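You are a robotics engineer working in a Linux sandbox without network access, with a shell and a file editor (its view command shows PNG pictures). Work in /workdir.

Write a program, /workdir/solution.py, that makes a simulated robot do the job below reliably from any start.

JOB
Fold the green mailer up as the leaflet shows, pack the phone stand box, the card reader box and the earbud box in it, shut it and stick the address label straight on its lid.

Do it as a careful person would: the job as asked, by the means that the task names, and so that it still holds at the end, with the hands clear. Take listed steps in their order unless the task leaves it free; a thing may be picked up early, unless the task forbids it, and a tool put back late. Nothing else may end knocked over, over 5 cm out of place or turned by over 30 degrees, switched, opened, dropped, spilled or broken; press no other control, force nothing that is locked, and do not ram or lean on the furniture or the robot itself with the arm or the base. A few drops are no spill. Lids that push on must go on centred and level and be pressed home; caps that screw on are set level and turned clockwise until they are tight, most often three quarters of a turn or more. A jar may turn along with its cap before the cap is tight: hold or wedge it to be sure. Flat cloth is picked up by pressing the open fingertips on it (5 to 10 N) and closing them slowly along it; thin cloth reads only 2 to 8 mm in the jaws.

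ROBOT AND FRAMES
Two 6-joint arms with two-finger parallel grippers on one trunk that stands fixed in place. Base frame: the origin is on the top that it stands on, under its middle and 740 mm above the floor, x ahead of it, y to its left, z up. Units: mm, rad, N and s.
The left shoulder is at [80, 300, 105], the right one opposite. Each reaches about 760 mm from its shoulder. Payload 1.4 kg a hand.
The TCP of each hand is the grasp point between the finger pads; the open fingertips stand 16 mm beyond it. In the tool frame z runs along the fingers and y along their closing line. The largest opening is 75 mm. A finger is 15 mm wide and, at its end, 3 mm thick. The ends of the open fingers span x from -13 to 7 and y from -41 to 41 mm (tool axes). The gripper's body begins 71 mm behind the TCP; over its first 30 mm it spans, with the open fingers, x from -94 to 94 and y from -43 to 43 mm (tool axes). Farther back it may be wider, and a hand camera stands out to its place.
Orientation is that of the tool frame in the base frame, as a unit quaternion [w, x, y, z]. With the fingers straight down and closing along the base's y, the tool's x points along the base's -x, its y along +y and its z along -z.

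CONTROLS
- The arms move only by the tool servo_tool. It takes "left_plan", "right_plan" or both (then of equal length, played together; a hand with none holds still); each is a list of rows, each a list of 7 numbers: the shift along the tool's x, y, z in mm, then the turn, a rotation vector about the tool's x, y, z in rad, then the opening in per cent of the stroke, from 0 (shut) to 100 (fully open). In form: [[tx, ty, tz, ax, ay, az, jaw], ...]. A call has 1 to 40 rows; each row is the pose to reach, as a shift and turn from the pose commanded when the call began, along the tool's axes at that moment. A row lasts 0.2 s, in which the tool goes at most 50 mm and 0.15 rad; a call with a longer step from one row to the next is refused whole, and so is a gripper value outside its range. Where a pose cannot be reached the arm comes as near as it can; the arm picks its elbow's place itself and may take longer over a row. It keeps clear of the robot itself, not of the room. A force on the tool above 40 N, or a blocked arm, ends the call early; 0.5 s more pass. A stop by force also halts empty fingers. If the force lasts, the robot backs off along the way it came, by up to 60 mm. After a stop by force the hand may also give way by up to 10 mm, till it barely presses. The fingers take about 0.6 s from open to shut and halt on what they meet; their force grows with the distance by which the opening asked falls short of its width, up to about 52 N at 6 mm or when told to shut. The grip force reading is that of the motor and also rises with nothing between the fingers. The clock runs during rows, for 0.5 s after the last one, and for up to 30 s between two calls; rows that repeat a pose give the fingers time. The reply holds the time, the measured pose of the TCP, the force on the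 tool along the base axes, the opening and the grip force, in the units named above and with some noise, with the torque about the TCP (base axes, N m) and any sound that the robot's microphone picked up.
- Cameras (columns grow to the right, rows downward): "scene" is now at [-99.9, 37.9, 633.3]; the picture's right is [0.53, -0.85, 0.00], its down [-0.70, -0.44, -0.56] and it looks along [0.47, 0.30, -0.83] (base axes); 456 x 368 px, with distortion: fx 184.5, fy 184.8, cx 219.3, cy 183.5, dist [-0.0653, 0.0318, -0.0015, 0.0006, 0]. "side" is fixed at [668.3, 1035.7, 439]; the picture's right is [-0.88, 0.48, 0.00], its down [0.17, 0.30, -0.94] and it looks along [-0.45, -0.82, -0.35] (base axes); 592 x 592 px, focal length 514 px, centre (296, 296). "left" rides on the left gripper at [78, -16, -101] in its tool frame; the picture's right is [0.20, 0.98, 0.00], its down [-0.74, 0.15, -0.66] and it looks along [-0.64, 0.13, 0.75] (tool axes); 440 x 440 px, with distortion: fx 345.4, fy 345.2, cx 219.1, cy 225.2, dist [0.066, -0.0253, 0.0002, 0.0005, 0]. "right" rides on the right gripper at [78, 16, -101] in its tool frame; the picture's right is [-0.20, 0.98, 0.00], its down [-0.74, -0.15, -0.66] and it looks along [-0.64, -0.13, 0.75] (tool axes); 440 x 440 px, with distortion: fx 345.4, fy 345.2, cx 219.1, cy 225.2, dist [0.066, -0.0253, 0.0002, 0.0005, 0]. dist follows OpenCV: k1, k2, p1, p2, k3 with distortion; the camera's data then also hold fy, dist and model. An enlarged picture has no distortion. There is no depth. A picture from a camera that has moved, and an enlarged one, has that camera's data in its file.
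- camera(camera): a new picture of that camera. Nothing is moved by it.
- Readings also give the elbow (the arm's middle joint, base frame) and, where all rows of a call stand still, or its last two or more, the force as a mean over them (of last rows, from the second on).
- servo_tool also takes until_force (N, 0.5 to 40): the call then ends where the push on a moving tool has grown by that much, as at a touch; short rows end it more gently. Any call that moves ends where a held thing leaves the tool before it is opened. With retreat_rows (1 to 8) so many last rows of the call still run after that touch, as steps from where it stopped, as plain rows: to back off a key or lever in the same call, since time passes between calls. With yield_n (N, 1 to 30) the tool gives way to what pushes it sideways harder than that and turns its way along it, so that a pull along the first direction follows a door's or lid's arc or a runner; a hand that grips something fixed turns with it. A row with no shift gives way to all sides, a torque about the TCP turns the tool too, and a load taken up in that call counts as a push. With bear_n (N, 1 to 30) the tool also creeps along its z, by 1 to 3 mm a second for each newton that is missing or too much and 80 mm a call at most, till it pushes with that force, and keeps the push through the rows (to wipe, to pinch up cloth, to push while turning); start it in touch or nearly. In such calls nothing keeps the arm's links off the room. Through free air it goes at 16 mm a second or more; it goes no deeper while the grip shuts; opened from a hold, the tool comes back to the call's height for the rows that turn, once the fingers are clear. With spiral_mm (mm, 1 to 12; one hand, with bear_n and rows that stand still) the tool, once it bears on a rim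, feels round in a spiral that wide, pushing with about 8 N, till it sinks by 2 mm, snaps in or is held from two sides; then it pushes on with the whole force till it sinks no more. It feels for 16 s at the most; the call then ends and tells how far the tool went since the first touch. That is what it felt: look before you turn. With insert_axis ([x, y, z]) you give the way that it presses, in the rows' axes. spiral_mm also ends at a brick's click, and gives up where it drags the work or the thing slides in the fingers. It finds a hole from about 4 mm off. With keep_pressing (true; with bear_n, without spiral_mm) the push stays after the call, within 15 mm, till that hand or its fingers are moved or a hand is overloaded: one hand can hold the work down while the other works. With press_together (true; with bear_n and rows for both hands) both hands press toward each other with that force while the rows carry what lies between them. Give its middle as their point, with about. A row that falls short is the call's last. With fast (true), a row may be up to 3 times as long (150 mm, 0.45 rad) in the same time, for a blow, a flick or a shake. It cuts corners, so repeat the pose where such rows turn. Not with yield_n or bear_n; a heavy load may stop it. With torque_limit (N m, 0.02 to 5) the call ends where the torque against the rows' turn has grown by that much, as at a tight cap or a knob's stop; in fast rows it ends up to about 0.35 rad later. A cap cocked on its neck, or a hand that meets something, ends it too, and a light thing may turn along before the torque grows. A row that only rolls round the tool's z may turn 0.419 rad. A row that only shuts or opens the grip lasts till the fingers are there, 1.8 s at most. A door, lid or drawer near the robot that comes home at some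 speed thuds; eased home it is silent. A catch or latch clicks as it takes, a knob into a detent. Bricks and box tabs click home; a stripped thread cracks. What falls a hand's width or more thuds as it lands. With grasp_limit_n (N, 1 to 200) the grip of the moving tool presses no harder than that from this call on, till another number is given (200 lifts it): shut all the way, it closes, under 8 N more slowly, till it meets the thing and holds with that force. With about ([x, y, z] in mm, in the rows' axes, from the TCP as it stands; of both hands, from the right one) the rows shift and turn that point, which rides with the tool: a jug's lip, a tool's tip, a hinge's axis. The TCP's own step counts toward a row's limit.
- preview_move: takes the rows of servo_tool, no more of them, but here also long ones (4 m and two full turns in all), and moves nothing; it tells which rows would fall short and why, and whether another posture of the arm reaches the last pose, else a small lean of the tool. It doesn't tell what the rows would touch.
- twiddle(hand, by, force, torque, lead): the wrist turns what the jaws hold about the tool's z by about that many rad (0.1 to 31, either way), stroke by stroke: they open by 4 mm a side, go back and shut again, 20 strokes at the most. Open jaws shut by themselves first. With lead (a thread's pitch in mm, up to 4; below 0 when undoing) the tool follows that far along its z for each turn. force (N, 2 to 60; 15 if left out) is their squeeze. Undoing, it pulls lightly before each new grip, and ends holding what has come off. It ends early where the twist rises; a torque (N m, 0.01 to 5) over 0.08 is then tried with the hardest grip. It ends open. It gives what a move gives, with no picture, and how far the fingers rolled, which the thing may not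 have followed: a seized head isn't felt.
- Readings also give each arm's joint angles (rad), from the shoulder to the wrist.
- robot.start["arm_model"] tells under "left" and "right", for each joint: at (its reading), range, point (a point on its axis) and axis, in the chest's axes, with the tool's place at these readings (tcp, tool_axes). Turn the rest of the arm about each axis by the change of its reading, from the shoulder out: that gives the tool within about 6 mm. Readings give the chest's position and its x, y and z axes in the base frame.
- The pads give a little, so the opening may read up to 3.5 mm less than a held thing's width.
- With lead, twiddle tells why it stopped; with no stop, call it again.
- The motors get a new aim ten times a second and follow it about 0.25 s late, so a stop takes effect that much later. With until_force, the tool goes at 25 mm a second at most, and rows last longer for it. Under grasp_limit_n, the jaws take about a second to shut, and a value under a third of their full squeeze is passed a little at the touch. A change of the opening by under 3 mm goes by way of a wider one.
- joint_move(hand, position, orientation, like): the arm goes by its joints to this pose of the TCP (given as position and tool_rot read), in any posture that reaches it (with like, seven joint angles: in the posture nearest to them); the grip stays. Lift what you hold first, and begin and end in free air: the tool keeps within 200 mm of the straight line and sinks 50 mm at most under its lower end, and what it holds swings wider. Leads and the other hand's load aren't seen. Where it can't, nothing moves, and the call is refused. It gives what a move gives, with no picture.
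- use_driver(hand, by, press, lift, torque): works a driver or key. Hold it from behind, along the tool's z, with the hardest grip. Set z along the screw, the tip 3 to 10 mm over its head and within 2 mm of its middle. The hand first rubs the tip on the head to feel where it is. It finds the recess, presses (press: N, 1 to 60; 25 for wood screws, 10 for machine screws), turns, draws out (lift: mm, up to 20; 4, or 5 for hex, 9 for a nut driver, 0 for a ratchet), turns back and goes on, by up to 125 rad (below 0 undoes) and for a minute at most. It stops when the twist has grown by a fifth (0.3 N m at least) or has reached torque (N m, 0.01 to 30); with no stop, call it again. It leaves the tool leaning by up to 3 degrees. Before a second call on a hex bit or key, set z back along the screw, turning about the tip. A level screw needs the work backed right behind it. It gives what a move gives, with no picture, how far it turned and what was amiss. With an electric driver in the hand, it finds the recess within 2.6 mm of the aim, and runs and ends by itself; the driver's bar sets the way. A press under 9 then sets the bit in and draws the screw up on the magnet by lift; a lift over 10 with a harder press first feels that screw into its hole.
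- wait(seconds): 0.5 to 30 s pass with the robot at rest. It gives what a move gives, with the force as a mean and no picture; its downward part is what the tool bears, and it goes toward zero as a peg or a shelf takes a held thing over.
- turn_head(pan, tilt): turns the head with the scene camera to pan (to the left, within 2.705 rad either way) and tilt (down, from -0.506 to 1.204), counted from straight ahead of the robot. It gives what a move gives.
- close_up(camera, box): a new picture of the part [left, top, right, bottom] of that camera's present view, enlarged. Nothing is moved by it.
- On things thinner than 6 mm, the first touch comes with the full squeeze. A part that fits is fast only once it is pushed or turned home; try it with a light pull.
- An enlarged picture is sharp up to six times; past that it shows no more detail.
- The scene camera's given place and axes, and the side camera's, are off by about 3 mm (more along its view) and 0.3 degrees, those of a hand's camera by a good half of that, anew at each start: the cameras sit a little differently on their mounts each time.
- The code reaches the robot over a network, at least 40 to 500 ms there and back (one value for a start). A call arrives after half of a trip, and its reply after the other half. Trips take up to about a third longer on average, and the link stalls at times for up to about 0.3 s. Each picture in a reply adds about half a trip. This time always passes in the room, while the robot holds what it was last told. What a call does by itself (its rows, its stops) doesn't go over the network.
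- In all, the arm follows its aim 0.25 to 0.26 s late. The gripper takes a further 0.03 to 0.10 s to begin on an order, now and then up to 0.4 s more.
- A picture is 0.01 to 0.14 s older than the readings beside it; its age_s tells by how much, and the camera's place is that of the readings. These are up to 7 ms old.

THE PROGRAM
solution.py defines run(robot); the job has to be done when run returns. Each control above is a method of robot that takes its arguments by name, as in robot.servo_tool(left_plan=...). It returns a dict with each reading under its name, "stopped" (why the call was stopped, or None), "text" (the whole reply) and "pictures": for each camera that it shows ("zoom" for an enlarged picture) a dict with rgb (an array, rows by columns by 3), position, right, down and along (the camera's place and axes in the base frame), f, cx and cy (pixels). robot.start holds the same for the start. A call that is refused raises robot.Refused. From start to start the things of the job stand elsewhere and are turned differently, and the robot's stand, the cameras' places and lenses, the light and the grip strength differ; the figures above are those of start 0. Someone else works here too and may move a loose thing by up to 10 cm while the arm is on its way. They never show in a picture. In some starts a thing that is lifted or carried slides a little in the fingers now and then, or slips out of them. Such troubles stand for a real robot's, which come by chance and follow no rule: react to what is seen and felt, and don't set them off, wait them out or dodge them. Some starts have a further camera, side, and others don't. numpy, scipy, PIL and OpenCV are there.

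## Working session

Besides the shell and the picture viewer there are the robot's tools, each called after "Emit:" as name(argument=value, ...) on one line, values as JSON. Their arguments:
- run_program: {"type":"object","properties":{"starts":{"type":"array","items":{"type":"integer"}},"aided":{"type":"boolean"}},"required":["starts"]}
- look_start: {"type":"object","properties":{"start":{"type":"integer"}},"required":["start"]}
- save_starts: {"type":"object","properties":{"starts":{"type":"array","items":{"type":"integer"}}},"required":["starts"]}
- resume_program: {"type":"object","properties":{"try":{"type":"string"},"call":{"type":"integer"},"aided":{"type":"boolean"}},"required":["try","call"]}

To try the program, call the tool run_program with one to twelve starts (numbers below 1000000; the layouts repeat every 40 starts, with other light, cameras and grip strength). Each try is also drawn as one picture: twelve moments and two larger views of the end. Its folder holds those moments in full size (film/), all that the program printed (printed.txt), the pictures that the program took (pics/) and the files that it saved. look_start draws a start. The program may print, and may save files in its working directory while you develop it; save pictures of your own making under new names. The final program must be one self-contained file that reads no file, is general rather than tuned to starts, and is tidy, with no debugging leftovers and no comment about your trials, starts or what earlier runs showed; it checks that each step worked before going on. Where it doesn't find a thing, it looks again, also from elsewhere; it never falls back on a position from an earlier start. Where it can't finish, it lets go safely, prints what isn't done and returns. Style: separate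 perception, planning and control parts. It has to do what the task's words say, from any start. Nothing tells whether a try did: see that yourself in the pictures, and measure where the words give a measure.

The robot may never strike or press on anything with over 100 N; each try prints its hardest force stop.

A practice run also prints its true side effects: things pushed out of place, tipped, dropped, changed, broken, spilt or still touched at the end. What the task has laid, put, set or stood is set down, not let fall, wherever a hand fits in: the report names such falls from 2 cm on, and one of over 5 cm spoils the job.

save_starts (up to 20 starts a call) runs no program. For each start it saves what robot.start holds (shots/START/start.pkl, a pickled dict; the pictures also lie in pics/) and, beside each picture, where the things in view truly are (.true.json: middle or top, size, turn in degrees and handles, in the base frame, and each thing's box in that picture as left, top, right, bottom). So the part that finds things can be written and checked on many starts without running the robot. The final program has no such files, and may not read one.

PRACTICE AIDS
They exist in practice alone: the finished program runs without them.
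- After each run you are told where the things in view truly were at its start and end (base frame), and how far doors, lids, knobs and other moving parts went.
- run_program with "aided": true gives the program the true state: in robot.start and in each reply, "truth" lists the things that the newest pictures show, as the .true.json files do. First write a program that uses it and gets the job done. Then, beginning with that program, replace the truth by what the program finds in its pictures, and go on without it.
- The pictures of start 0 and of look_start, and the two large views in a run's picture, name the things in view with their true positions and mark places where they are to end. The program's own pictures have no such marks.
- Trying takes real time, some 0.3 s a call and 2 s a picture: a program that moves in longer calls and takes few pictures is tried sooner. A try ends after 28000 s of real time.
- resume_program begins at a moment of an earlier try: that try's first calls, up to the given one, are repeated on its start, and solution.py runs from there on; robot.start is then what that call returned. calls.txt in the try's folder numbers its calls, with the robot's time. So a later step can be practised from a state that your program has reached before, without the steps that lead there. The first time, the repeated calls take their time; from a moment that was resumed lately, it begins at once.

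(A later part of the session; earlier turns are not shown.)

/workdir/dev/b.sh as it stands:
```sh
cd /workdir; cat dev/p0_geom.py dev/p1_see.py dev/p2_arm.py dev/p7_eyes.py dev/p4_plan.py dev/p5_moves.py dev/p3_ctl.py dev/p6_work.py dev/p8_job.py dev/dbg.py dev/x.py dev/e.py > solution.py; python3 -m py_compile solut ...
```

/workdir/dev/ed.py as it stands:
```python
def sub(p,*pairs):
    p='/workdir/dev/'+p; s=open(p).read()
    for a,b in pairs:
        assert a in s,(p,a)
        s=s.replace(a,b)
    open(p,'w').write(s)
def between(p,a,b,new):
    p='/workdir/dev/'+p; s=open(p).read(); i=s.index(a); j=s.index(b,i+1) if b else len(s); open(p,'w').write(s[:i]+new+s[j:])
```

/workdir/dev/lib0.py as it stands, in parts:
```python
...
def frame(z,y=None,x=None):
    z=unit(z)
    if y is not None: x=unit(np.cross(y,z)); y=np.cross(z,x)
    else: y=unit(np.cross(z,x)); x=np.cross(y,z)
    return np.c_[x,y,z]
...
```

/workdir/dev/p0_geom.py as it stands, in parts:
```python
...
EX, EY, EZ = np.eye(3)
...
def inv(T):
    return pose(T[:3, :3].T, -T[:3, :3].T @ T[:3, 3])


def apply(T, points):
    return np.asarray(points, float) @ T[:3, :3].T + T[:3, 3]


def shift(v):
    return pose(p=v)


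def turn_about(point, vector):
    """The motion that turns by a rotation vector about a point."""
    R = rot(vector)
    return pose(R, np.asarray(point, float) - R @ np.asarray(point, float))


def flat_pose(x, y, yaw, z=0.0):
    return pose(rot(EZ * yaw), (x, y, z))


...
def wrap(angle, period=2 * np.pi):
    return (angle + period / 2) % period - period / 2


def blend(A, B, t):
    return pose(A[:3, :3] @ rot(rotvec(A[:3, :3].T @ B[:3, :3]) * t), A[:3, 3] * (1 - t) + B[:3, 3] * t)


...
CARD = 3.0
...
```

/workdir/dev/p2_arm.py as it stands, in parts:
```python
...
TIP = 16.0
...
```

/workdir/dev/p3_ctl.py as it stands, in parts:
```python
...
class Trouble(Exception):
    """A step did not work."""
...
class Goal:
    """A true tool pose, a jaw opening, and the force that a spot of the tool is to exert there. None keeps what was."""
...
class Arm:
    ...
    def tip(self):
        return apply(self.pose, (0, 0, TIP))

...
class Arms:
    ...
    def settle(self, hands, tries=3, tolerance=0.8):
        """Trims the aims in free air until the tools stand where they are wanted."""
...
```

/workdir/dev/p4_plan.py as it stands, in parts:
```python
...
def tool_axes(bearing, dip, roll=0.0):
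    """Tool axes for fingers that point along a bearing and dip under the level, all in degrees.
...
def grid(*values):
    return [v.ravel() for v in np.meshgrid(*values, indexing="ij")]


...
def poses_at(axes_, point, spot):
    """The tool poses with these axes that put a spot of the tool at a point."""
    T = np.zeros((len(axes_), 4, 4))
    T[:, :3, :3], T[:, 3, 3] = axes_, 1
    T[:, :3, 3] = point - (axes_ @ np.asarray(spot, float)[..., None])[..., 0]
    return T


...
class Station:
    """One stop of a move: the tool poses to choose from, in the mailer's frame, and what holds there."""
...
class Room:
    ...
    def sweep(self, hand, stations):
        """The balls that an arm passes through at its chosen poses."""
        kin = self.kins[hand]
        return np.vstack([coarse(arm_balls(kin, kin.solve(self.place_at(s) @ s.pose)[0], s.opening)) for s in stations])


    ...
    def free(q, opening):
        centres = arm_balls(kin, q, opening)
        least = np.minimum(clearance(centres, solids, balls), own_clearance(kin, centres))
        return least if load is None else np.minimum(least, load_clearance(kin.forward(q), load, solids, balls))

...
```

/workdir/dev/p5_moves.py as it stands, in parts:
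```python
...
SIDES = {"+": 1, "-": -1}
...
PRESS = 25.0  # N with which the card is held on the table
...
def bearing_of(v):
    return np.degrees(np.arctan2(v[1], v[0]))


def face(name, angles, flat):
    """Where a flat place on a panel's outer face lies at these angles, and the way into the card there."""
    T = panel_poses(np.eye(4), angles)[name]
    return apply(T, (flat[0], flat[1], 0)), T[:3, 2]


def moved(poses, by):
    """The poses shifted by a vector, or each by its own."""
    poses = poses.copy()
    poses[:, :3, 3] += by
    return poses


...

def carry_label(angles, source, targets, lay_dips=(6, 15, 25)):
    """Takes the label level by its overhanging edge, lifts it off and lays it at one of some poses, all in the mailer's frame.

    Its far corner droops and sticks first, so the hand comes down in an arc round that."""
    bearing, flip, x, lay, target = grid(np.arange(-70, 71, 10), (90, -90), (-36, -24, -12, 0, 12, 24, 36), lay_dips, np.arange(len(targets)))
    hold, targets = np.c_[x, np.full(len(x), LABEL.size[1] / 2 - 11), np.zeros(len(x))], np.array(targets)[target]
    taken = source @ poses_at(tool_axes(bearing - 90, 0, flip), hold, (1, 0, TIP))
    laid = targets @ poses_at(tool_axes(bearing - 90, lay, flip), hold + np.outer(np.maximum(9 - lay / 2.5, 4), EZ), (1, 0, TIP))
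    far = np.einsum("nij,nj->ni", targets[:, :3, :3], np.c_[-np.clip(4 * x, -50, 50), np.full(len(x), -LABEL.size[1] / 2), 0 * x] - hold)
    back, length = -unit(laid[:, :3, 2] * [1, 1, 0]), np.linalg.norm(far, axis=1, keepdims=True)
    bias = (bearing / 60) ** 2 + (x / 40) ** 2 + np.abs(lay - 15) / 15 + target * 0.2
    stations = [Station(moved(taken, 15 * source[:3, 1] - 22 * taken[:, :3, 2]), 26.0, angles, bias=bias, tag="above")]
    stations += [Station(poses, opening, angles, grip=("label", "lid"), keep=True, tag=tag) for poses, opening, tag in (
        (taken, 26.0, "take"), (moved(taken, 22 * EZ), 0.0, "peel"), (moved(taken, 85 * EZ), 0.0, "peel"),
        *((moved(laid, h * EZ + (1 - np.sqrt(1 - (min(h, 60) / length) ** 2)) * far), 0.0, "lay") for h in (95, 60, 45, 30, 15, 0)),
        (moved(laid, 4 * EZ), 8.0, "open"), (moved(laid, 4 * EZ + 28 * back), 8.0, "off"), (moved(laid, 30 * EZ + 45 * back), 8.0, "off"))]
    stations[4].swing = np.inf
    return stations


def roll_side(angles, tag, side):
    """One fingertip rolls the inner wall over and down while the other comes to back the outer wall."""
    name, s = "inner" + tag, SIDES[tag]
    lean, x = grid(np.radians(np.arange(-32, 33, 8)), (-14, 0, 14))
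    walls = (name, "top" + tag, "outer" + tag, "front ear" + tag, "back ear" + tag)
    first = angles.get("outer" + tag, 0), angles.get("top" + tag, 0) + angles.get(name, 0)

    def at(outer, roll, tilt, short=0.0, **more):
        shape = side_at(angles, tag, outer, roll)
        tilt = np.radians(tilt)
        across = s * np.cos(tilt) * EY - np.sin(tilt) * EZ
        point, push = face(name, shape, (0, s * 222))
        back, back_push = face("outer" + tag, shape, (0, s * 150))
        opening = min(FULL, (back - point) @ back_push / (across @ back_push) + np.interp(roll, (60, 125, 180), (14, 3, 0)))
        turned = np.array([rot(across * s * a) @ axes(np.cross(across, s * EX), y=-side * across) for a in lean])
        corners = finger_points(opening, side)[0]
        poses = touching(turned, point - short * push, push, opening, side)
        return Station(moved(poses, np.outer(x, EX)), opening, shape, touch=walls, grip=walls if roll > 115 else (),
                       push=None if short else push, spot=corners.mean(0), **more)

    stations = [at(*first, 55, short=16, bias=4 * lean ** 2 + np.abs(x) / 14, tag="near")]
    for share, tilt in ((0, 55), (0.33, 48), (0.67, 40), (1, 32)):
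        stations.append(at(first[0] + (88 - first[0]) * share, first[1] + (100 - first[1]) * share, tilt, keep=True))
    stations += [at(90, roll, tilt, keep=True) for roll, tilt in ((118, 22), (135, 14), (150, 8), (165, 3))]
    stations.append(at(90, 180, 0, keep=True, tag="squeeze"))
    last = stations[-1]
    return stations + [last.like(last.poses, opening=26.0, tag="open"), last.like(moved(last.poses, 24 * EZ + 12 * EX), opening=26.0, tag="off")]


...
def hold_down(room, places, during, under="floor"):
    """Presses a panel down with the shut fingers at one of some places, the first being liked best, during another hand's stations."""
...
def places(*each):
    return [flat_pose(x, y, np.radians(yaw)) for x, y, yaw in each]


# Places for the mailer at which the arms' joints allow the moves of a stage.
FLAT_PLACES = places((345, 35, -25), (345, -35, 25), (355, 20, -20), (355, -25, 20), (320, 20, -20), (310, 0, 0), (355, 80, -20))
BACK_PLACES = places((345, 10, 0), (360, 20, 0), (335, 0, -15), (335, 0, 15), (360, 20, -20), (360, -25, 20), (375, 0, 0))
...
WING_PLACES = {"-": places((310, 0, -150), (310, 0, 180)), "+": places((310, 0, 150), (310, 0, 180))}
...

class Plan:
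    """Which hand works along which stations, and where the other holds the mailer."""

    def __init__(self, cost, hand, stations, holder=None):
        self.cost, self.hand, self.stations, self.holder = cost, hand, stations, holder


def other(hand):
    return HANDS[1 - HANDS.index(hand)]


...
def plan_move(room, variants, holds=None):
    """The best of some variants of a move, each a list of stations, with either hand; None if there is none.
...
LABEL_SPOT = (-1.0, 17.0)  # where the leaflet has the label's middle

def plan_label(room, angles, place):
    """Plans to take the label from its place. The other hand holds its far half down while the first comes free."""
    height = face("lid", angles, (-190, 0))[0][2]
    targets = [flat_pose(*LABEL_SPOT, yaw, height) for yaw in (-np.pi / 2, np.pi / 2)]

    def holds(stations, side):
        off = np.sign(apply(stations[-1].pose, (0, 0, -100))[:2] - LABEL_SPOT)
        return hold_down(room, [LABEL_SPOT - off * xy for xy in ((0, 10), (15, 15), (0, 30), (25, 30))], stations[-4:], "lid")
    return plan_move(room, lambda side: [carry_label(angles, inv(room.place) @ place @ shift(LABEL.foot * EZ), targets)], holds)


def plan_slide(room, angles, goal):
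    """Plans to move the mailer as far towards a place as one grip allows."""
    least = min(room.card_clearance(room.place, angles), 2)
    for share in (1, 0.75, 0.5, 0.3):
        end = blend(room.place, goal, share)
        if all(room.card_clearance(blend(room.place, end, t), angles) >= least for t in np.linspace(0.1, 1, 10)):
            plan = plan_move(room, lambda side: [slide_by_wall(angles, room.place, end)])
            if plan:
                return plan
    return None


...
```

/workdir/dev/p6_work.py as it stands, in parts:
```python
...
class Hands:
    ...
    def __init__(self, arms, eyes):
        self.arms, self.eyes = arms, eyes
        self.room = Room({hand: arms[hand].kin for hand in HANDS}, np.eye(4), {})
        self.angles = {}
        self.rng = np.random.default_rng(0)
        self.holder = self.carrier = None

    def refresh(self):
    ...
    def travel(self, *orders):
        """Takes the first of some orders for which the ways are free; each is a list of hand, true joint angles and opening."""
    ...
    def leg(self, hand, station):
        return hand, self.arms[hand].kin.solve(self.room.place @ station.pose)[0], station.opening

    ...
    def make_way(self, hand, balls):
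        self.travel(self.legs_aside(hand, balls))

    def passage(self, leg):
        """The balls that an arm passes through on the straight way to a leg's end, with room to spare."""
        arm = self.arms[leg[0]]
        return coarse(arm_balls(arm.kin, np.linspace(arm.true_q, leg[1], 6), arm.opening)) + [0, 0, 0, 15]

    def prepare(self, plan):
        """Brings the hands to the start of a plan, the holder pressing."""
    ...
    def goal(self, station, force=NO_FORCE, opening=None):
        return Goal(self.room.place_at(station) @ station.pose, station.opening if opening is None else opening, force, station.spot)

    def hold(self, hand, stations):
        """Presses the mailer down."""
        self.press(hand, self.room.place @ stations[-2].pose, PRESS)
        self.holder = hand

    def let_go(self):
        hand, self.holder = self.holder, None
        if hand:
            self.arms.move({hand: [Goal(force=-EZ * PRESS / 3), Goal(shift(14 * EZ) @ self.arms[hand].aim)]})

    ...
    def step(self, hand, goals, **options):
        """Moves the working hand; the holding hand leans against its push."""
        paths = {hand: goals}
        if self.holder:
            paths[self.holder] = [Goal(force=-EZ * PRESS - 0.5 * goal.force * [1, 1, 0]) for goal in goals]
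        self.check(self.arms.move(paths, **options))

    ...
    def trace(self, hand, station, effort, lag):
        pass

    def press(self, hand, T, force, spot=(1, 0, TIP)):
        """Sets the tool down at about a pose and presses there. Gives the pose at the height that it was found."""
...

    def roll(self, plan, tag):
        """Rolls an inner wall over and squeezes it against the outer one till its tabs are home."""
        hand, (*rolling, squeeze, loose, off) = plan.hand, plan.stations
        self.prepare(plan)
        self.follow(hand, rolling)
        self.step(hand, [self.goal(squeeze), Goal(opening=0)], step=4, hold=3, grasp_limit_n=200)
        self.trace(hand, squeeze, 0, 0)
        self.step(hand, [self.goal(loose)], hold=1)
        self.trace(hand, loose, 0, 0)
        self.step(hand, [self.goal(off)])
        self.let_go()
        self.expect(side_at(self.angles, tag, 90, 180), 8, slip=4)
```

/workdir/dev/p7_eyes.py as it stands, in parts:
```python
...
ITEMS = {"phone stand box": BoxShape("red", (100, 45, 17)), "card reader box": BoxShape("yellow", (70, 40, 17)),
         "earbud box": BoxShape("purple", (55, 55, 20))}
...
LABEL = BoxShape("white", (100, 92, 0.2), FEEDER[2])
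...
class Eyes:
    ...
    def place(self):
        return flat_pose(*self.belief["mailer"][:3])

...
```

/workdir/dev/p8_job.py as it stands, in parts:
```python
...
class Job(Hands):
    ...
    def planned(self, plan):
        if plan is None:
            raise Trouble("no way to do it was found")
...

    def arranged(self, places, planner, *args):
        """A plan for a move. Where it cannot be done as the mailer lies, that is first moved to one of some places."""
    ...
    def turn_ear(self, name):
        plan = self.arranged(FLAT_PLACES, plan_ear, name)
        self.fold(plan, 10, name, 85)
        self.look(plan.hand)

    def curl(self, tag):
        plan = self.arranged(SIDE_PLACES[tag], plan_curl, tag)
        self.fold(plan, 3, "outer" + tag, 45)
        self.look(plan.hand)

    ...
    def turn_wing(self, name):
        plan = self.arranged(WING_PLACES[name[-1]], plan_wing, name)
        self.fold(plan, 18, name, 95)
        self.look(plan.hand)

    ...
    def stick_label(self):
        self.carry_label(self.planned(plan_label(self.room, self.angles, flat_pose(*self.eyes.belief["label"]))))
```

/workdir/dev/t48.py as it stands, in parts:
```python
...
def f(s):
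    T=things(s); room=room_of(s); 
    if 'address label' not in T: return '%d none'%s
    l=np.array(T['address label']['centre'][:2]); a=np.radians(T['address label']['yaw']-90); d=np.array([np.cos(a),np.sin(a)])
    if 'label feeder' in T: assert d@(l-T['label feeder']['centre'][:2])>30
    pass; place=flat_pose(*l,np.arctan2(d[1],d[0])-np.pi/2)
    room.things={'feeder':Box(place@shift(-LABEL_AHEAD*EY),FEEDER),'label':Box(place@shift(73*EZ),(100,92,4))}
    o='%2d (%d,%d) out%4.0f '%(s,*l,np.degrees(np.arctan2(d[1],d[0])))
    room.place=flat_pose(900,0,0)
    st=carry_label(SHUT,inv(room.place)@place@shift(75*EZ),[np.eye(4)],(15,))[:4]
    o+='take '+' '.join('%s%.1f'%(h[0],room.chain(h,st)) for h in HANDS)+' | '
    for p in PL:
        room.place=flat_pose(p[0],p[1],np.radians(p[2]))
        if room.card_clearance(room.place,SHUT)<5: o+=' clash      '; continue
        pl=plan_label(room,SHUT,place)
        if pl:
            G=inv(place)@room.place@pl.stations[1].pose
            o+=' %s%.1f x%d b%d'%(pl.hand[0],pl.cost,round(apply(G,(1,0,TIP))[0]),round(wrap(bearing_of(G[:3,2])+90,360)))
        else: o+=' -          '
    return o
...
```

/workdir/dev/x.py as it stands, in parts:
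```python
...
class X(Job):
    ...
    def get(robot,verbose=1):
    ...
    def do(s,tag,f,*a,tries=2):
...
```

```bash
cd /workdir
python3 - <<'E'
import sys; sys.path.insert(0,'dev')
from ed import *
between('p5_moves.py','def carry_label(','def roll_side(','''LABEL_BEND = (0, 15.3, 0)  # the label's overhang bends about this line along its x


def carry_label(angles, source, targets, corner):
    """Takes the label by a corner of its overhang, peels it off and lays it at one of some poses, all in the mailer's frame.

    The fingers lie in the plane of the overhang, bent up. The far edge droops and sticks first, so they come down in an arc round that."""
    bearing, flip, up, lay, target = grid(np.arange(-80, 81, 10), (90, -90), np.radians((0, 12, 24, 36, 48, 58)), np.radians((12, 24, 36)), np.arange(len(targets)))
    grips, targets = poses_at(tool_axes(bearing - 90, 0, flip), np.array([34 * corner, 35, 0]), (1, 0, TIP)), np.array(targets)[target]
    taken, laid = (T @ np.array([turn_about(LABEL_BEND, EX * a) for a in turns]) @ grips for T, turns in ((source, up), (targets, lay)))
    under = moved(taken, np.outer(np.sin(up), 4 * source[:3, 1] - 19.7 * EZ) + EZ)
    length, back = LABEL_BEND[1] + LABEL.size[1] / 2, -laid[:, :3, 2]
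    bias = (bearing / 70) ** 2 + (up - 0.35) ** 2 + 2 * lay + target * 0.1

    def lowered(height):
        return moved(laid, (height + 1) * EZ - (length - np.sqrt(length ** 2 - np.clip(height - 10, 0, 45) ** 2)) * targets[:, :3, 1])

    stations = [Station(moved(under, 28 * source[:3, 1] + 5 * EZ), 32.0, angles, bias=bias, tag="above")]
    stations += [Station(poses, opening, angles, grip=("label", "lid"), keep=True, tag=tag) for poses, opening, tag in (
        (under, 32.0, "under"), (taken, 0.0, "take"), (moved(taken, 40 * EZ), 0.0, "peel"), (moved(taken, 90 * EZ), 0.0, "peel"),
        *((lowered(height), 0.0, "lay") for height in (90, 55, 45, 35, 20, 0)),
        (moved(laid, 5 * EZ), 10.0, "open"), (moved(laid, 5 * EZ + 28 * back), 10.0, "off"), (moved(laid, 25 * EZ + 50 * back), 10.0, "off"))]
    stations[5].swing = np.inf
    return stations


''')
between('p5_moves.py','def plan_label(','def plan_slide(','''def plan_label(room, angles, place, corner=1):
    """Plans to take the label from its place. The other hand holds it down while the first comes free."""
    height = face("lid", angles, (-190, 0))[0][2]
    targets = [flat_pose(*LABEL_SPOT, yaw, height) for yaw in (-np.pi / 2, np.pi / 2)]

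    def holds(stations, side):
        off = np.sign(apply(stations[-4].pose, (0, 0, TIP))[:2] - LABEL_SPOT)
        return hold_down(room, [LABEL_SPOT - off * xy for xy in ((0, 0), (0, 33), (30, 0), (30, 33))], stations[-4:], "lid")
    return plan_move(room, lambda side: [carry_label(angles, inv(room.place) @ place @ shift(LABEL.foot * EZ), targets, corner)], holds)


''')
sub('t48.py',("[np.eye(4)],(15,))[:4]","[np.eye(4)],1)[:5]"),("o+=' %s%.1f x%d b%d'%(pl.hand[0],pl.cost,round(apply(G,(1,0,TIP))[0]),round(wrap(bearing_of(G[:3,2])+90,360)))","o+=' %s%.1f      '%(pl.hand[0],pl.cost)"),("' clash      '","' clash     '"),("' -          '","' -         '"))
E
cd dev; export MALLOC_TRIM_THRESHOLD_=1000000000 MALLOC_MMAP_THRESHOLD_=1000000000; time python3 t48.py "[(310,0,0),(335,0,30),(335,0,-30),(310,0,90),(380,0,0),(300,-70,0),(300,70,0)]" | cut -c1-130
```

```text
 0 (181,617) out -14 take l0.3 rinf |  l0.4       l0.4       l0.4       -          l0.4       l0.4       l0.4      
 1 (56,488) out -22 take linf r0.4 |  -          -          -          -          -          -          -         
 2 (13,563) out -26 take l0.4 rinf |  l0.5       -          l0.4       -          l0.5       l0.5       l0.5      
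 3 (187,533) out  -1 take l0.8 rinf |  l0.6       l0.6       -          -          l0.6       l0.5       -         
 4 (275,111) out   0 take l0.8 r0.5 |  clash      clash      clash      clash      clash      -          clash     
 5 (180,-21) out 144 take l0.2 r0.5 |  clash      clash      clash      clash      l0.4       clash      clash     
 6 (233,142) out   2 take l0.9 r0.4 |  clash      clash      -          -          -          l0.7       clash     
 7 (109,530) out   3 take l0.8 rinf |  l0.5       l0.5       l0.5       -          l0.5       l0.5       l0.6      
 8 (156,555) out -18 take l0.4 rinf |  l0.4       l0.4       l0.4       -          l0.4       l0.4       l0.5      
 9 (48,491) out  -7 take linf r0.7 |  -          -          -          -          -          -          -         
10 (128,480) out -22 take linf r0.4 |  -          -          -          -          -          -          -         
11 (151,89) out 105 take l0.3 rinf |  l0.7       l0.5       l0.4       clash      l0.7       clash      clash     
12 (212,585) out -24 take l0.3 rinf |  l0.4       l0.4       l0.4       -          l0.4       l0.4       l0.4      
13 (141,28) out 168 take linf rinf |  clash      clash      -          clash      -          clash      clash     
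14 (183,612) out   4 take l0.5 rinf |  l0.5       l0.5       l0.5       -          l0.5       l0.4       l0.6      
15 (308,531) out -34 take l0.4 rinf |  l0.4       l0.4       l0.4       -          l0.4       l0.4       l0.5      
16 (145,-31) out  96 take l0.2 rinf |  l0.4       l0.5       l0.4       clash      l0.4       l0.4       l0.4      
17 (109,602) out  24 take l0.7 rinf |  l0.6       l0.6       l1.0       -          l0.6       l0.5       -         
18 (263,490) out -39 take l0.4 r0.7 |  l0.4       l0.4       l0.4       r0.8       l0.4       l0.4       l0.5      
19 (259,563) out -37 take l0.3 rinf |  l0.4       l0.4       l0.4       -          l0.4       l0.4       l0.4      
20 (105,597) out -38 take l0.2 rinf |  l0.4       l0.5       l0.4       -          l0.4       l0.4       l0.4      
21 (137,562) out -27 take l0.4 rinf |  l0.4       l0.4       l0.4       -          l0.4       l0.4       l0.4      
22 (156,536) out -33 take l0.9 rinf |  l0.6       l0.6       l0.6       -          l0.6       l0.6       l0.6      
23 (266,519) out  16 take linf rinf |  -          -          -          -          -          -          -         
24 (193,537) out   2 take l0.8 rinf |  l0.8       l0.6       -          -          l0.6       l0.6       -         
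25 (118,618) out  30 take l0.8 rinf |  l0.8       l0.6       -          -          l0.6       l0.6       -         
26 (204,-135) out-180 take l0.3 r0.5 |  clash      clash      clash      -          l0.4       clash      l0.7      
27 (140,504) out  -1 take linf rinf |  -          -          -          -          -          -          -         
28 (205,549) out   0 take l0.7 rinf |  l0.6       l0.5       l1.0       -          l0.5       l0.5       -         
29 (308,577) out   8 take linf rinf |  -          -          -          -          -          -          -         
30 (61,491) out   3 take linf r1.5 |  -          -          -          -          -          -          -         
31 (60,512) out   8 take linf rinf |  -          -          -          -          -          -          -         
32 (90,629) out  35 take l0.8 rinf |  l0.8       l0.6       -          -          l0.6       l0.6       -         
33 (147,31) out 130 take l0.3 rinf |  clash      l0.4       clash      clash      l0.4       clash      clash     
34 (284,-154) out-162 take l0.2 r0.3 |  clash      clash      clash      clash      clash      clash      -         
35 (158,526) out   4 take l0.9 rinf |  l0.9       l0.7       -          -          l0.7       l0.7       -         
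36 (192,110) out  16 take l0.4 r0.5 |  clash      clash      -          clash      -          l0.6       clash     
37 (141,-1) out 162 take l0.6 rinf |  clash      clash      l0.5       clash      l0.5       clash      clash     
38 (174,32) out -34 take linf r0.2 |  -          clash      r0.4       clash      -          -          clash     
39 (235,-136) out 151 take l0.2 r0.3 |  clash      l0.4       clash      -          l0.4       clash      l0.4      
real	2m2.923s
user	3m45.282s
sys	0m11.705s
```

```bash
cd /workdir; cat dev/tws.sh; cat dev/l.sh; python3 - <<'E'
import sys; sys.path.insert(0,'dev')
from ed import *
between('p5_moves.py','FLAT_PLACES = ','class Plan:','''FLAT_PLACES = places((355, 20, -20), (355, -25, 20), (345, 35, -25), (345, -35, 25), (320, 20, -20), (310, 0, 0), (355, 80, -20))
BACK_PLACES = places((345, 10, 0), (360, 20, 0), (335, 0, -15), (335, 0, 15), (360, 20, -20), (360, -25, 20), (375, 0, 0))
EAR_PLACES = places((310, 0, 0), (335, 0, 0), (320, 20, -20), (320, -20, 20))
SIDE_PLACES = {tag: places((290, -70 * s, 30 * s), (280, -90 * s, 30 * s), (300, -70 * s, 45 * s), (270, -50 * s, 40 * s), (310, 0, 150 * s))
               for tag, s in SIDES.items()}
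LID_PLACES = places((335, 0, 30), (300, -70, 0), (335, 0, -30), (300, 70, 0), (335, -70, 0), (335, 70, 0))


''')
sub('p8_job.py',("self.arranged(FLAT_PLACES, plan_ear, name)","self.arranged(EAR_PLACES, plan_ear, name)"),("self.arranged(WING_PLACES[name[-1]], plan_wing, name)","self.arranged(EAR_PLACES, plan_wing, name)"),("plan = self.arranged(SIDE_PLACES[tag], plan_curl, tag)","plan = self.arranged(EAR_PLACES, plan_curl, tag)"))
between('p6_work.py','    def carry_label(','    def roll(','''    def take_label(self, plan):
        """Peels the label off the feeder. Tells whether it came."""
        hand, arm = plan.hand, self.arms[plan.hand]
        above, under, take, peeling, peeled = plan.stations[:5]
        self.prepare(Plan(0, hand, plan.stations))
        self.arms.settle([hand])
        self.step(hand, [self.goal(under)], step=10)
        self.arms.settle([hand])
        self.step(hand, [self.goal(take, opening=16), self.goal(take)], step=3, hold=3, grasp_limit_n=200)
        self.trace(hand, take, 0, 0)
        self.step(hand, [self.goal(peeling)], step=3, hold=2)
        self.trace(hand, peeling, 0, 0)
        if apply(arm.aim, (0, 0, TIP))[2] - arm.tip[2] > 10:
            self.step(hand, [self.goal(take), self.goal(under), self.goal(above)], step=5)
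            return False
        self.step(hand, [self.goal(peeled)], step=8)
        return True

    def lay_label(self, plan):
        """Lays the label on the lid, and draws the finger from under it while the other hand holds it down."""
        hand, (over, *laying, loose, drawn, off) = plan.hand, plan.stations[5:]
        self.make_way(other(hand), [self.room.sweep(hand, [over, *laying]), self.passage(self.leg(hand, over))])
        self.travel([self.leg(hand, over)])
        self.step(hand, [self.goal(laying[0])])
        self.arms.settle([hand])
        self.trace(hand, over, 0, 0)
        for station in laying[1:]:
            self.step(hand, [self.goal(station)], step=5)
            self.trace(hand, station, 0, 0)
        self.travel([self.leg(other(hand), plan.holder[-1])])
        self.hold(other(hand), plan.holder, 10)
        for station in (loose, drawn, off):
            self.step(hand, [self.goal(station)], step=5)
            self.trace(hand, station, 0, 0)
        self.let_go()

''')
sub('p6_work.py',('''    def hold(self, hand, stations):
        """Presses the mailer down."""
        self.press(hand, self.room.place @ stations[-2].pose, PRESS)
        self.holder = hand
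''','''    def hold(self, hand, stations, force=PRESS):
        """Presses the mailer down."""
        self.press(hand, self.room.place @ stations[-2].pose, force)
        self.holder, self.holding = hand, force
'''),("Goal(force=-EZ * PRESS / 3)","Goal(force=-EZ * self.holding / 3)"),("Goal(force=-EZ * PRESS - 0.5 * goal.force","Goal(force=-EZ * self.holding - 0.5 * goal.force"),("        self.holder = self.carrier = None\n","        self.holder = self.carrier = self.holding = None\n"))
sub('p8_job.py',('''        self.carry_label(self.planned(plan_label(self.room, self.angles, flat_pose(*self.eyes.belief["label"]))))''','''        plan = self.planned(plan_label(self.room, self.angles, flat_pose(*self.eyes.belief["label"])))
        if not self.take_label(plan):
            raise Trouble("the label did not come off")
        self.lay_label(plan)'''))
E
cat > dev/e.py <<'E'
def main(robot):
    c=X.get(robot,1); W=FLAT_PLACES[0]
    c.do('survey',c.survey)
    for n in ITEMS:
        if n in c.room.things: c.do('park '+n[:4],c.park,n,[blend(c.room.place,W,t) for t in (0,.5,1)]+[EAR_PLACES[0],SIDE_PLACES['+'][0],SIDE_PLACES['-'][0]])
    c.do('pf',c.lift,'front',45,tries=4)
    c.do('slide',c.move_mailer,W,15)
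    for t in '-+': c.do('pi'+t,c.lift,'inner'+t,20,tries=3)
    c.do('bend',c.stand_front)
    c.do('crease',c.lift_back)
    c.do('back',c.stand_back)
    for n in ('front ear-','back ear-','front ear+','back ear+'): c.do(n,c.turn_ear,n)
    for t in '-+': c.do('curl'+t,c.curl,t)
    for t in '-+':
        c.do('turn'+t,c.move_mailer,SIDE_PLACES[t][0],20)
        c.do('roll'+t,c.lock_side,t,tries=1)
    for t in '+-': c.do('wing'+t,c.turn_wing,'wing'+t)
    c.do('turnlid',c.move_mailer,LID_PLACES[0],20)
    z=CARD
    for n in ITEMS:
        if n in c.room.things or n in c.done: c.do(n,c.pack,n,z); z+=ITEMS[n].size[2]
    c.do('tb',c.crease_lid,tries=1)
    c.do('ti',c.shut_lid,tries=1)
    c.do('label',c.stick_label,tries=1)
E
cp dev/e.py dev/e_full.py; sh dev/b.sh; sed -n 1,30p dev/p7_eyes.py; sed -n 160,219p dev/p7_eyes.py;  sed -n 296,330p dev/p7_eyes.py
```

```text
# sh dev/tws.sh FROM angles x,y,yawdeg [more]
cd /workdir; export MALLOC_TRIM_THRESHOLD_=1000000000 MALLOC_MMAP_THRESHOLD_=1000000000; sh dev/b.sh; rm -f /tmp/tw/*; F="$1"; A="$2"; P="$3"; shift 3
FROM="$F" timeout 560 python3 dev/tw.py 18 "angles=$A" "place=(lambda x,y,a:flat_pose(x,y,np.radians(a)))($P)" errors=False "$@"
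# l.sh [n]: logs of the newest run(s)
N=$(ls /workdir/runs | tail -1 | cut -c1-3); for R in /workdir/runs/${N}_*; do echo == $(basename $R); grep -v '^ *[~^]*$' $R/log.txt | grep -v '^  File\|^Traceback\|^    [a-z]' | cut -c1-${2:-170} | tail -${1:-200}; done


# ----------------------------------------------------------------------------
# Perception, part 2: what is believed about the things, the arms and the cameras
# ----------------------------------------------------------------------------

ITEMS = {"phone stand box": BoxShape("red", (100, 45, 17)), "card reader box": BoxShape("yellow", (70, 40, 17)),
         "earbud box": BoxShape("purple", (55, 55, 20))}
FEEDER, LEAFLET = (120, 118, 75), (420, 195, 270)
LABEL = BoxShape("white", (100, 92, 0.2), FEEDER[2])
LABEL_AHEAD = 37.0  # how far the label's middle lies from the feeder's, along the label's y
SHAPES = {"mailer": CARD_SHAPE, "label": LABEL, **ITEMS}


class Belief:
    """Named lists of numbers with their joint covariance."""

    def __init__(self):
        self.slot, self.mean, self.doubt = {}, np.zeros(0), np.zeros((0, 0))

    def __contains__(self, name):
        return name in self.slot

    def __getitem__(self, name):
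        return self.mean[self.slot[name]]

    def spread(self, name):
        return np.sqrt(np.diag(self.doubt)[self.slot[name]])

    def put(self, name, values, spread, part=slice(None)):
        table, cells = flat_pose(*middle, np.radians(angle)), np.argwhere(self.white)
        on_table = (np.abs(apply(inv(table), np.c_[self.LOW + cells * self.CELL, np.zeros(len(cells))])[:, :2]) < np.array(size) / 2 - 25).all(1)
        white = np.zeros(self.white.shape, np.uint8)
        white[tuple(cells[on_table].T)] = 1
        white = cv2.morphologyEx(cv2.morphologyEx(white, cv2.MORPH_CLOSE, np.ones((7, 7))), cv2.MORPH_OPEN, np.ones((5, 5)))
        _, patches, stats, _ = cv2.connectedComponentsWithStats(white)
        sheet = self.LOW + np.argwhere(patches == 1 + np.argmax(np.r_[stats[1:, 4], 0])) * self.CELL
        sheet, seen = np.c_[sheet, np.zeros(len(sheet))], len(sheet) > 350
        ways = np.array([sign * table[:3, int(size[1] < size[0])] for sign in (1, -1)])
        front = ways[np.argmax(ways @ (table[:3, 3] - sheet.mean(0) if seen else self.front))]
        along, found = np.cross(front, EZ), {}
        for name, out, reach in (("back wall", -front, min(size) / 2), ("end wall", along, max(size) / 2), ("other end wall", -along, max(size) / 2)):
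            found[name] = Solid(pose(axes(out, x=EZ), table[:3, 3] + out * reach), rectangle(4000, 4000), 20, 2000)
        if seen:
            foot = np.percentile(sheet @ front, 99.5) + self.CELL
            ends = np.percentile(sheet[sheet @ front > foot - 70] @ along, (0, 100))
            spare = 10 + max(0, LEAFLET[0] - np.ptp(ends))
            found["leaflet"] = Solid(pose(np.column_stack([front, EZ, along]), foot * front),
                                     [(0, 0), (-0.7 * LEAFLET[1], LEAFLET[2]), (-LEAFLET[1], 0)], ends[0] - spare, ends[1] + spare)
        return found

    def room_at(self, xy):
        """How far bare table reaches all round some points."""
        distance = cv2.distanceTransform(self.bare.astype(np.uint8), cv2.DIST_L2, 3) * self.CELL
        return distance[tuple(np.moveaxis(self.cells(xy), -1, 0))]


def best_yaw(view, shape, xy):
    patches, yaws = Patches(view, shape.colour, 110), np.radians(np.arange(0, 180, 9))
    return yaws[np.argmin([(patches.misses(shape, view.pose, shape.poses([*xy, yaw])) ** 2).sum() for yaw in yaws])]


class Eyes:
    """Takes pictures and keeps the belief up to date with them."""

    def __init__(self, arms):
        self.arms, self.robot, self.belief = arms, arms.robot, Belief()
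        self.belief.put("scene", np.zeros(6), [2.5, 2.5, 5, .005, .005, .005])
        for hand in HANDS:
            self.belief.put(hand, arms[hand].kin.errors, Kinematics.SPREAD)
        self.posture = {hand: arms[hand].q for hand in HANDS}
        self.head = self.robot.start["pictures"]["scene"]

    def prepared(self, view, source, eye):
        """A view from the best-known place of its camera, with the robot blocked out."""
        view.source, view.eye, view.pose = source, eye, eye(self.belief[source])
        for hand in HANDS:
            arm, doubt = self.arms[hand], min(2.5 + 400 * self.belief.spread(hand)[:3].min(), 12)
            view.block_hand(arm.pose, arm.opening, 3.5 if hand == source else doubt)
            balls = np.c_[arm_balls(arm.kin, arm.true_q, arm.opening), RADII][RADII > 9]
            view.block_balls(np.vstack([balls[-9:] if hand == source else balls + [0, 0, 0, doubt / 2], [(*arm.kin.base[:2], z, 45) for z in (20, 60)]]))
        view.block_balls(POLE[:-2])
        return view

    def scene_view(self, picture):
        view = View(picture)
        given = view.pose
        return self.prepared(view, "scene", lambda errors: given @ pose(rot(errors[3:]), errors[:3]))

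    def hand_view(self, hand, picture=None):
    def expect(self, angles=(), spread=3.0, place=None, slip=0.0):
        """Takes note of what a move should have done to the mailer, and by how many mm that may have slipped."""
        for name in angles:
            self.belief.put("mailer", angles[name], spread, 3 + CARD_SHAPE.creases.index(name))
        if place is not None:
            self.belief.put("mailer", [*place[:2, 3], yaw_of(place)], np.zeros(3), slice(3))
        self.belief.blur("mailer", [slip, slip, slip / 120], slice(3))

    def solids(self):
        """The loose things that have been found."""
        found = {name: Box(shape.poses(self.belief[name])["box"], shape.size) for name, shape in ITEMS.items() if name in self.belief}
        if "label" in self.belief:
            place = flat_pose(*self.belief["label"])
            found["feeder"] = Box(place @ shift(-LABEL_AHEAD * EY), FEEDER)
            found["label"] = Box(place @ shift((LABEL.foot - 2) * EZ), (*LABEL.size[:2], 4))
        return found

    @property
    def place(self):
        return flat_pose(*self.belief["mailer"][:3])

    @property
    def angles(self):
        return dict(zip(CARD_SHAPE.creases, self.belief["mailer"][3:]))
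```

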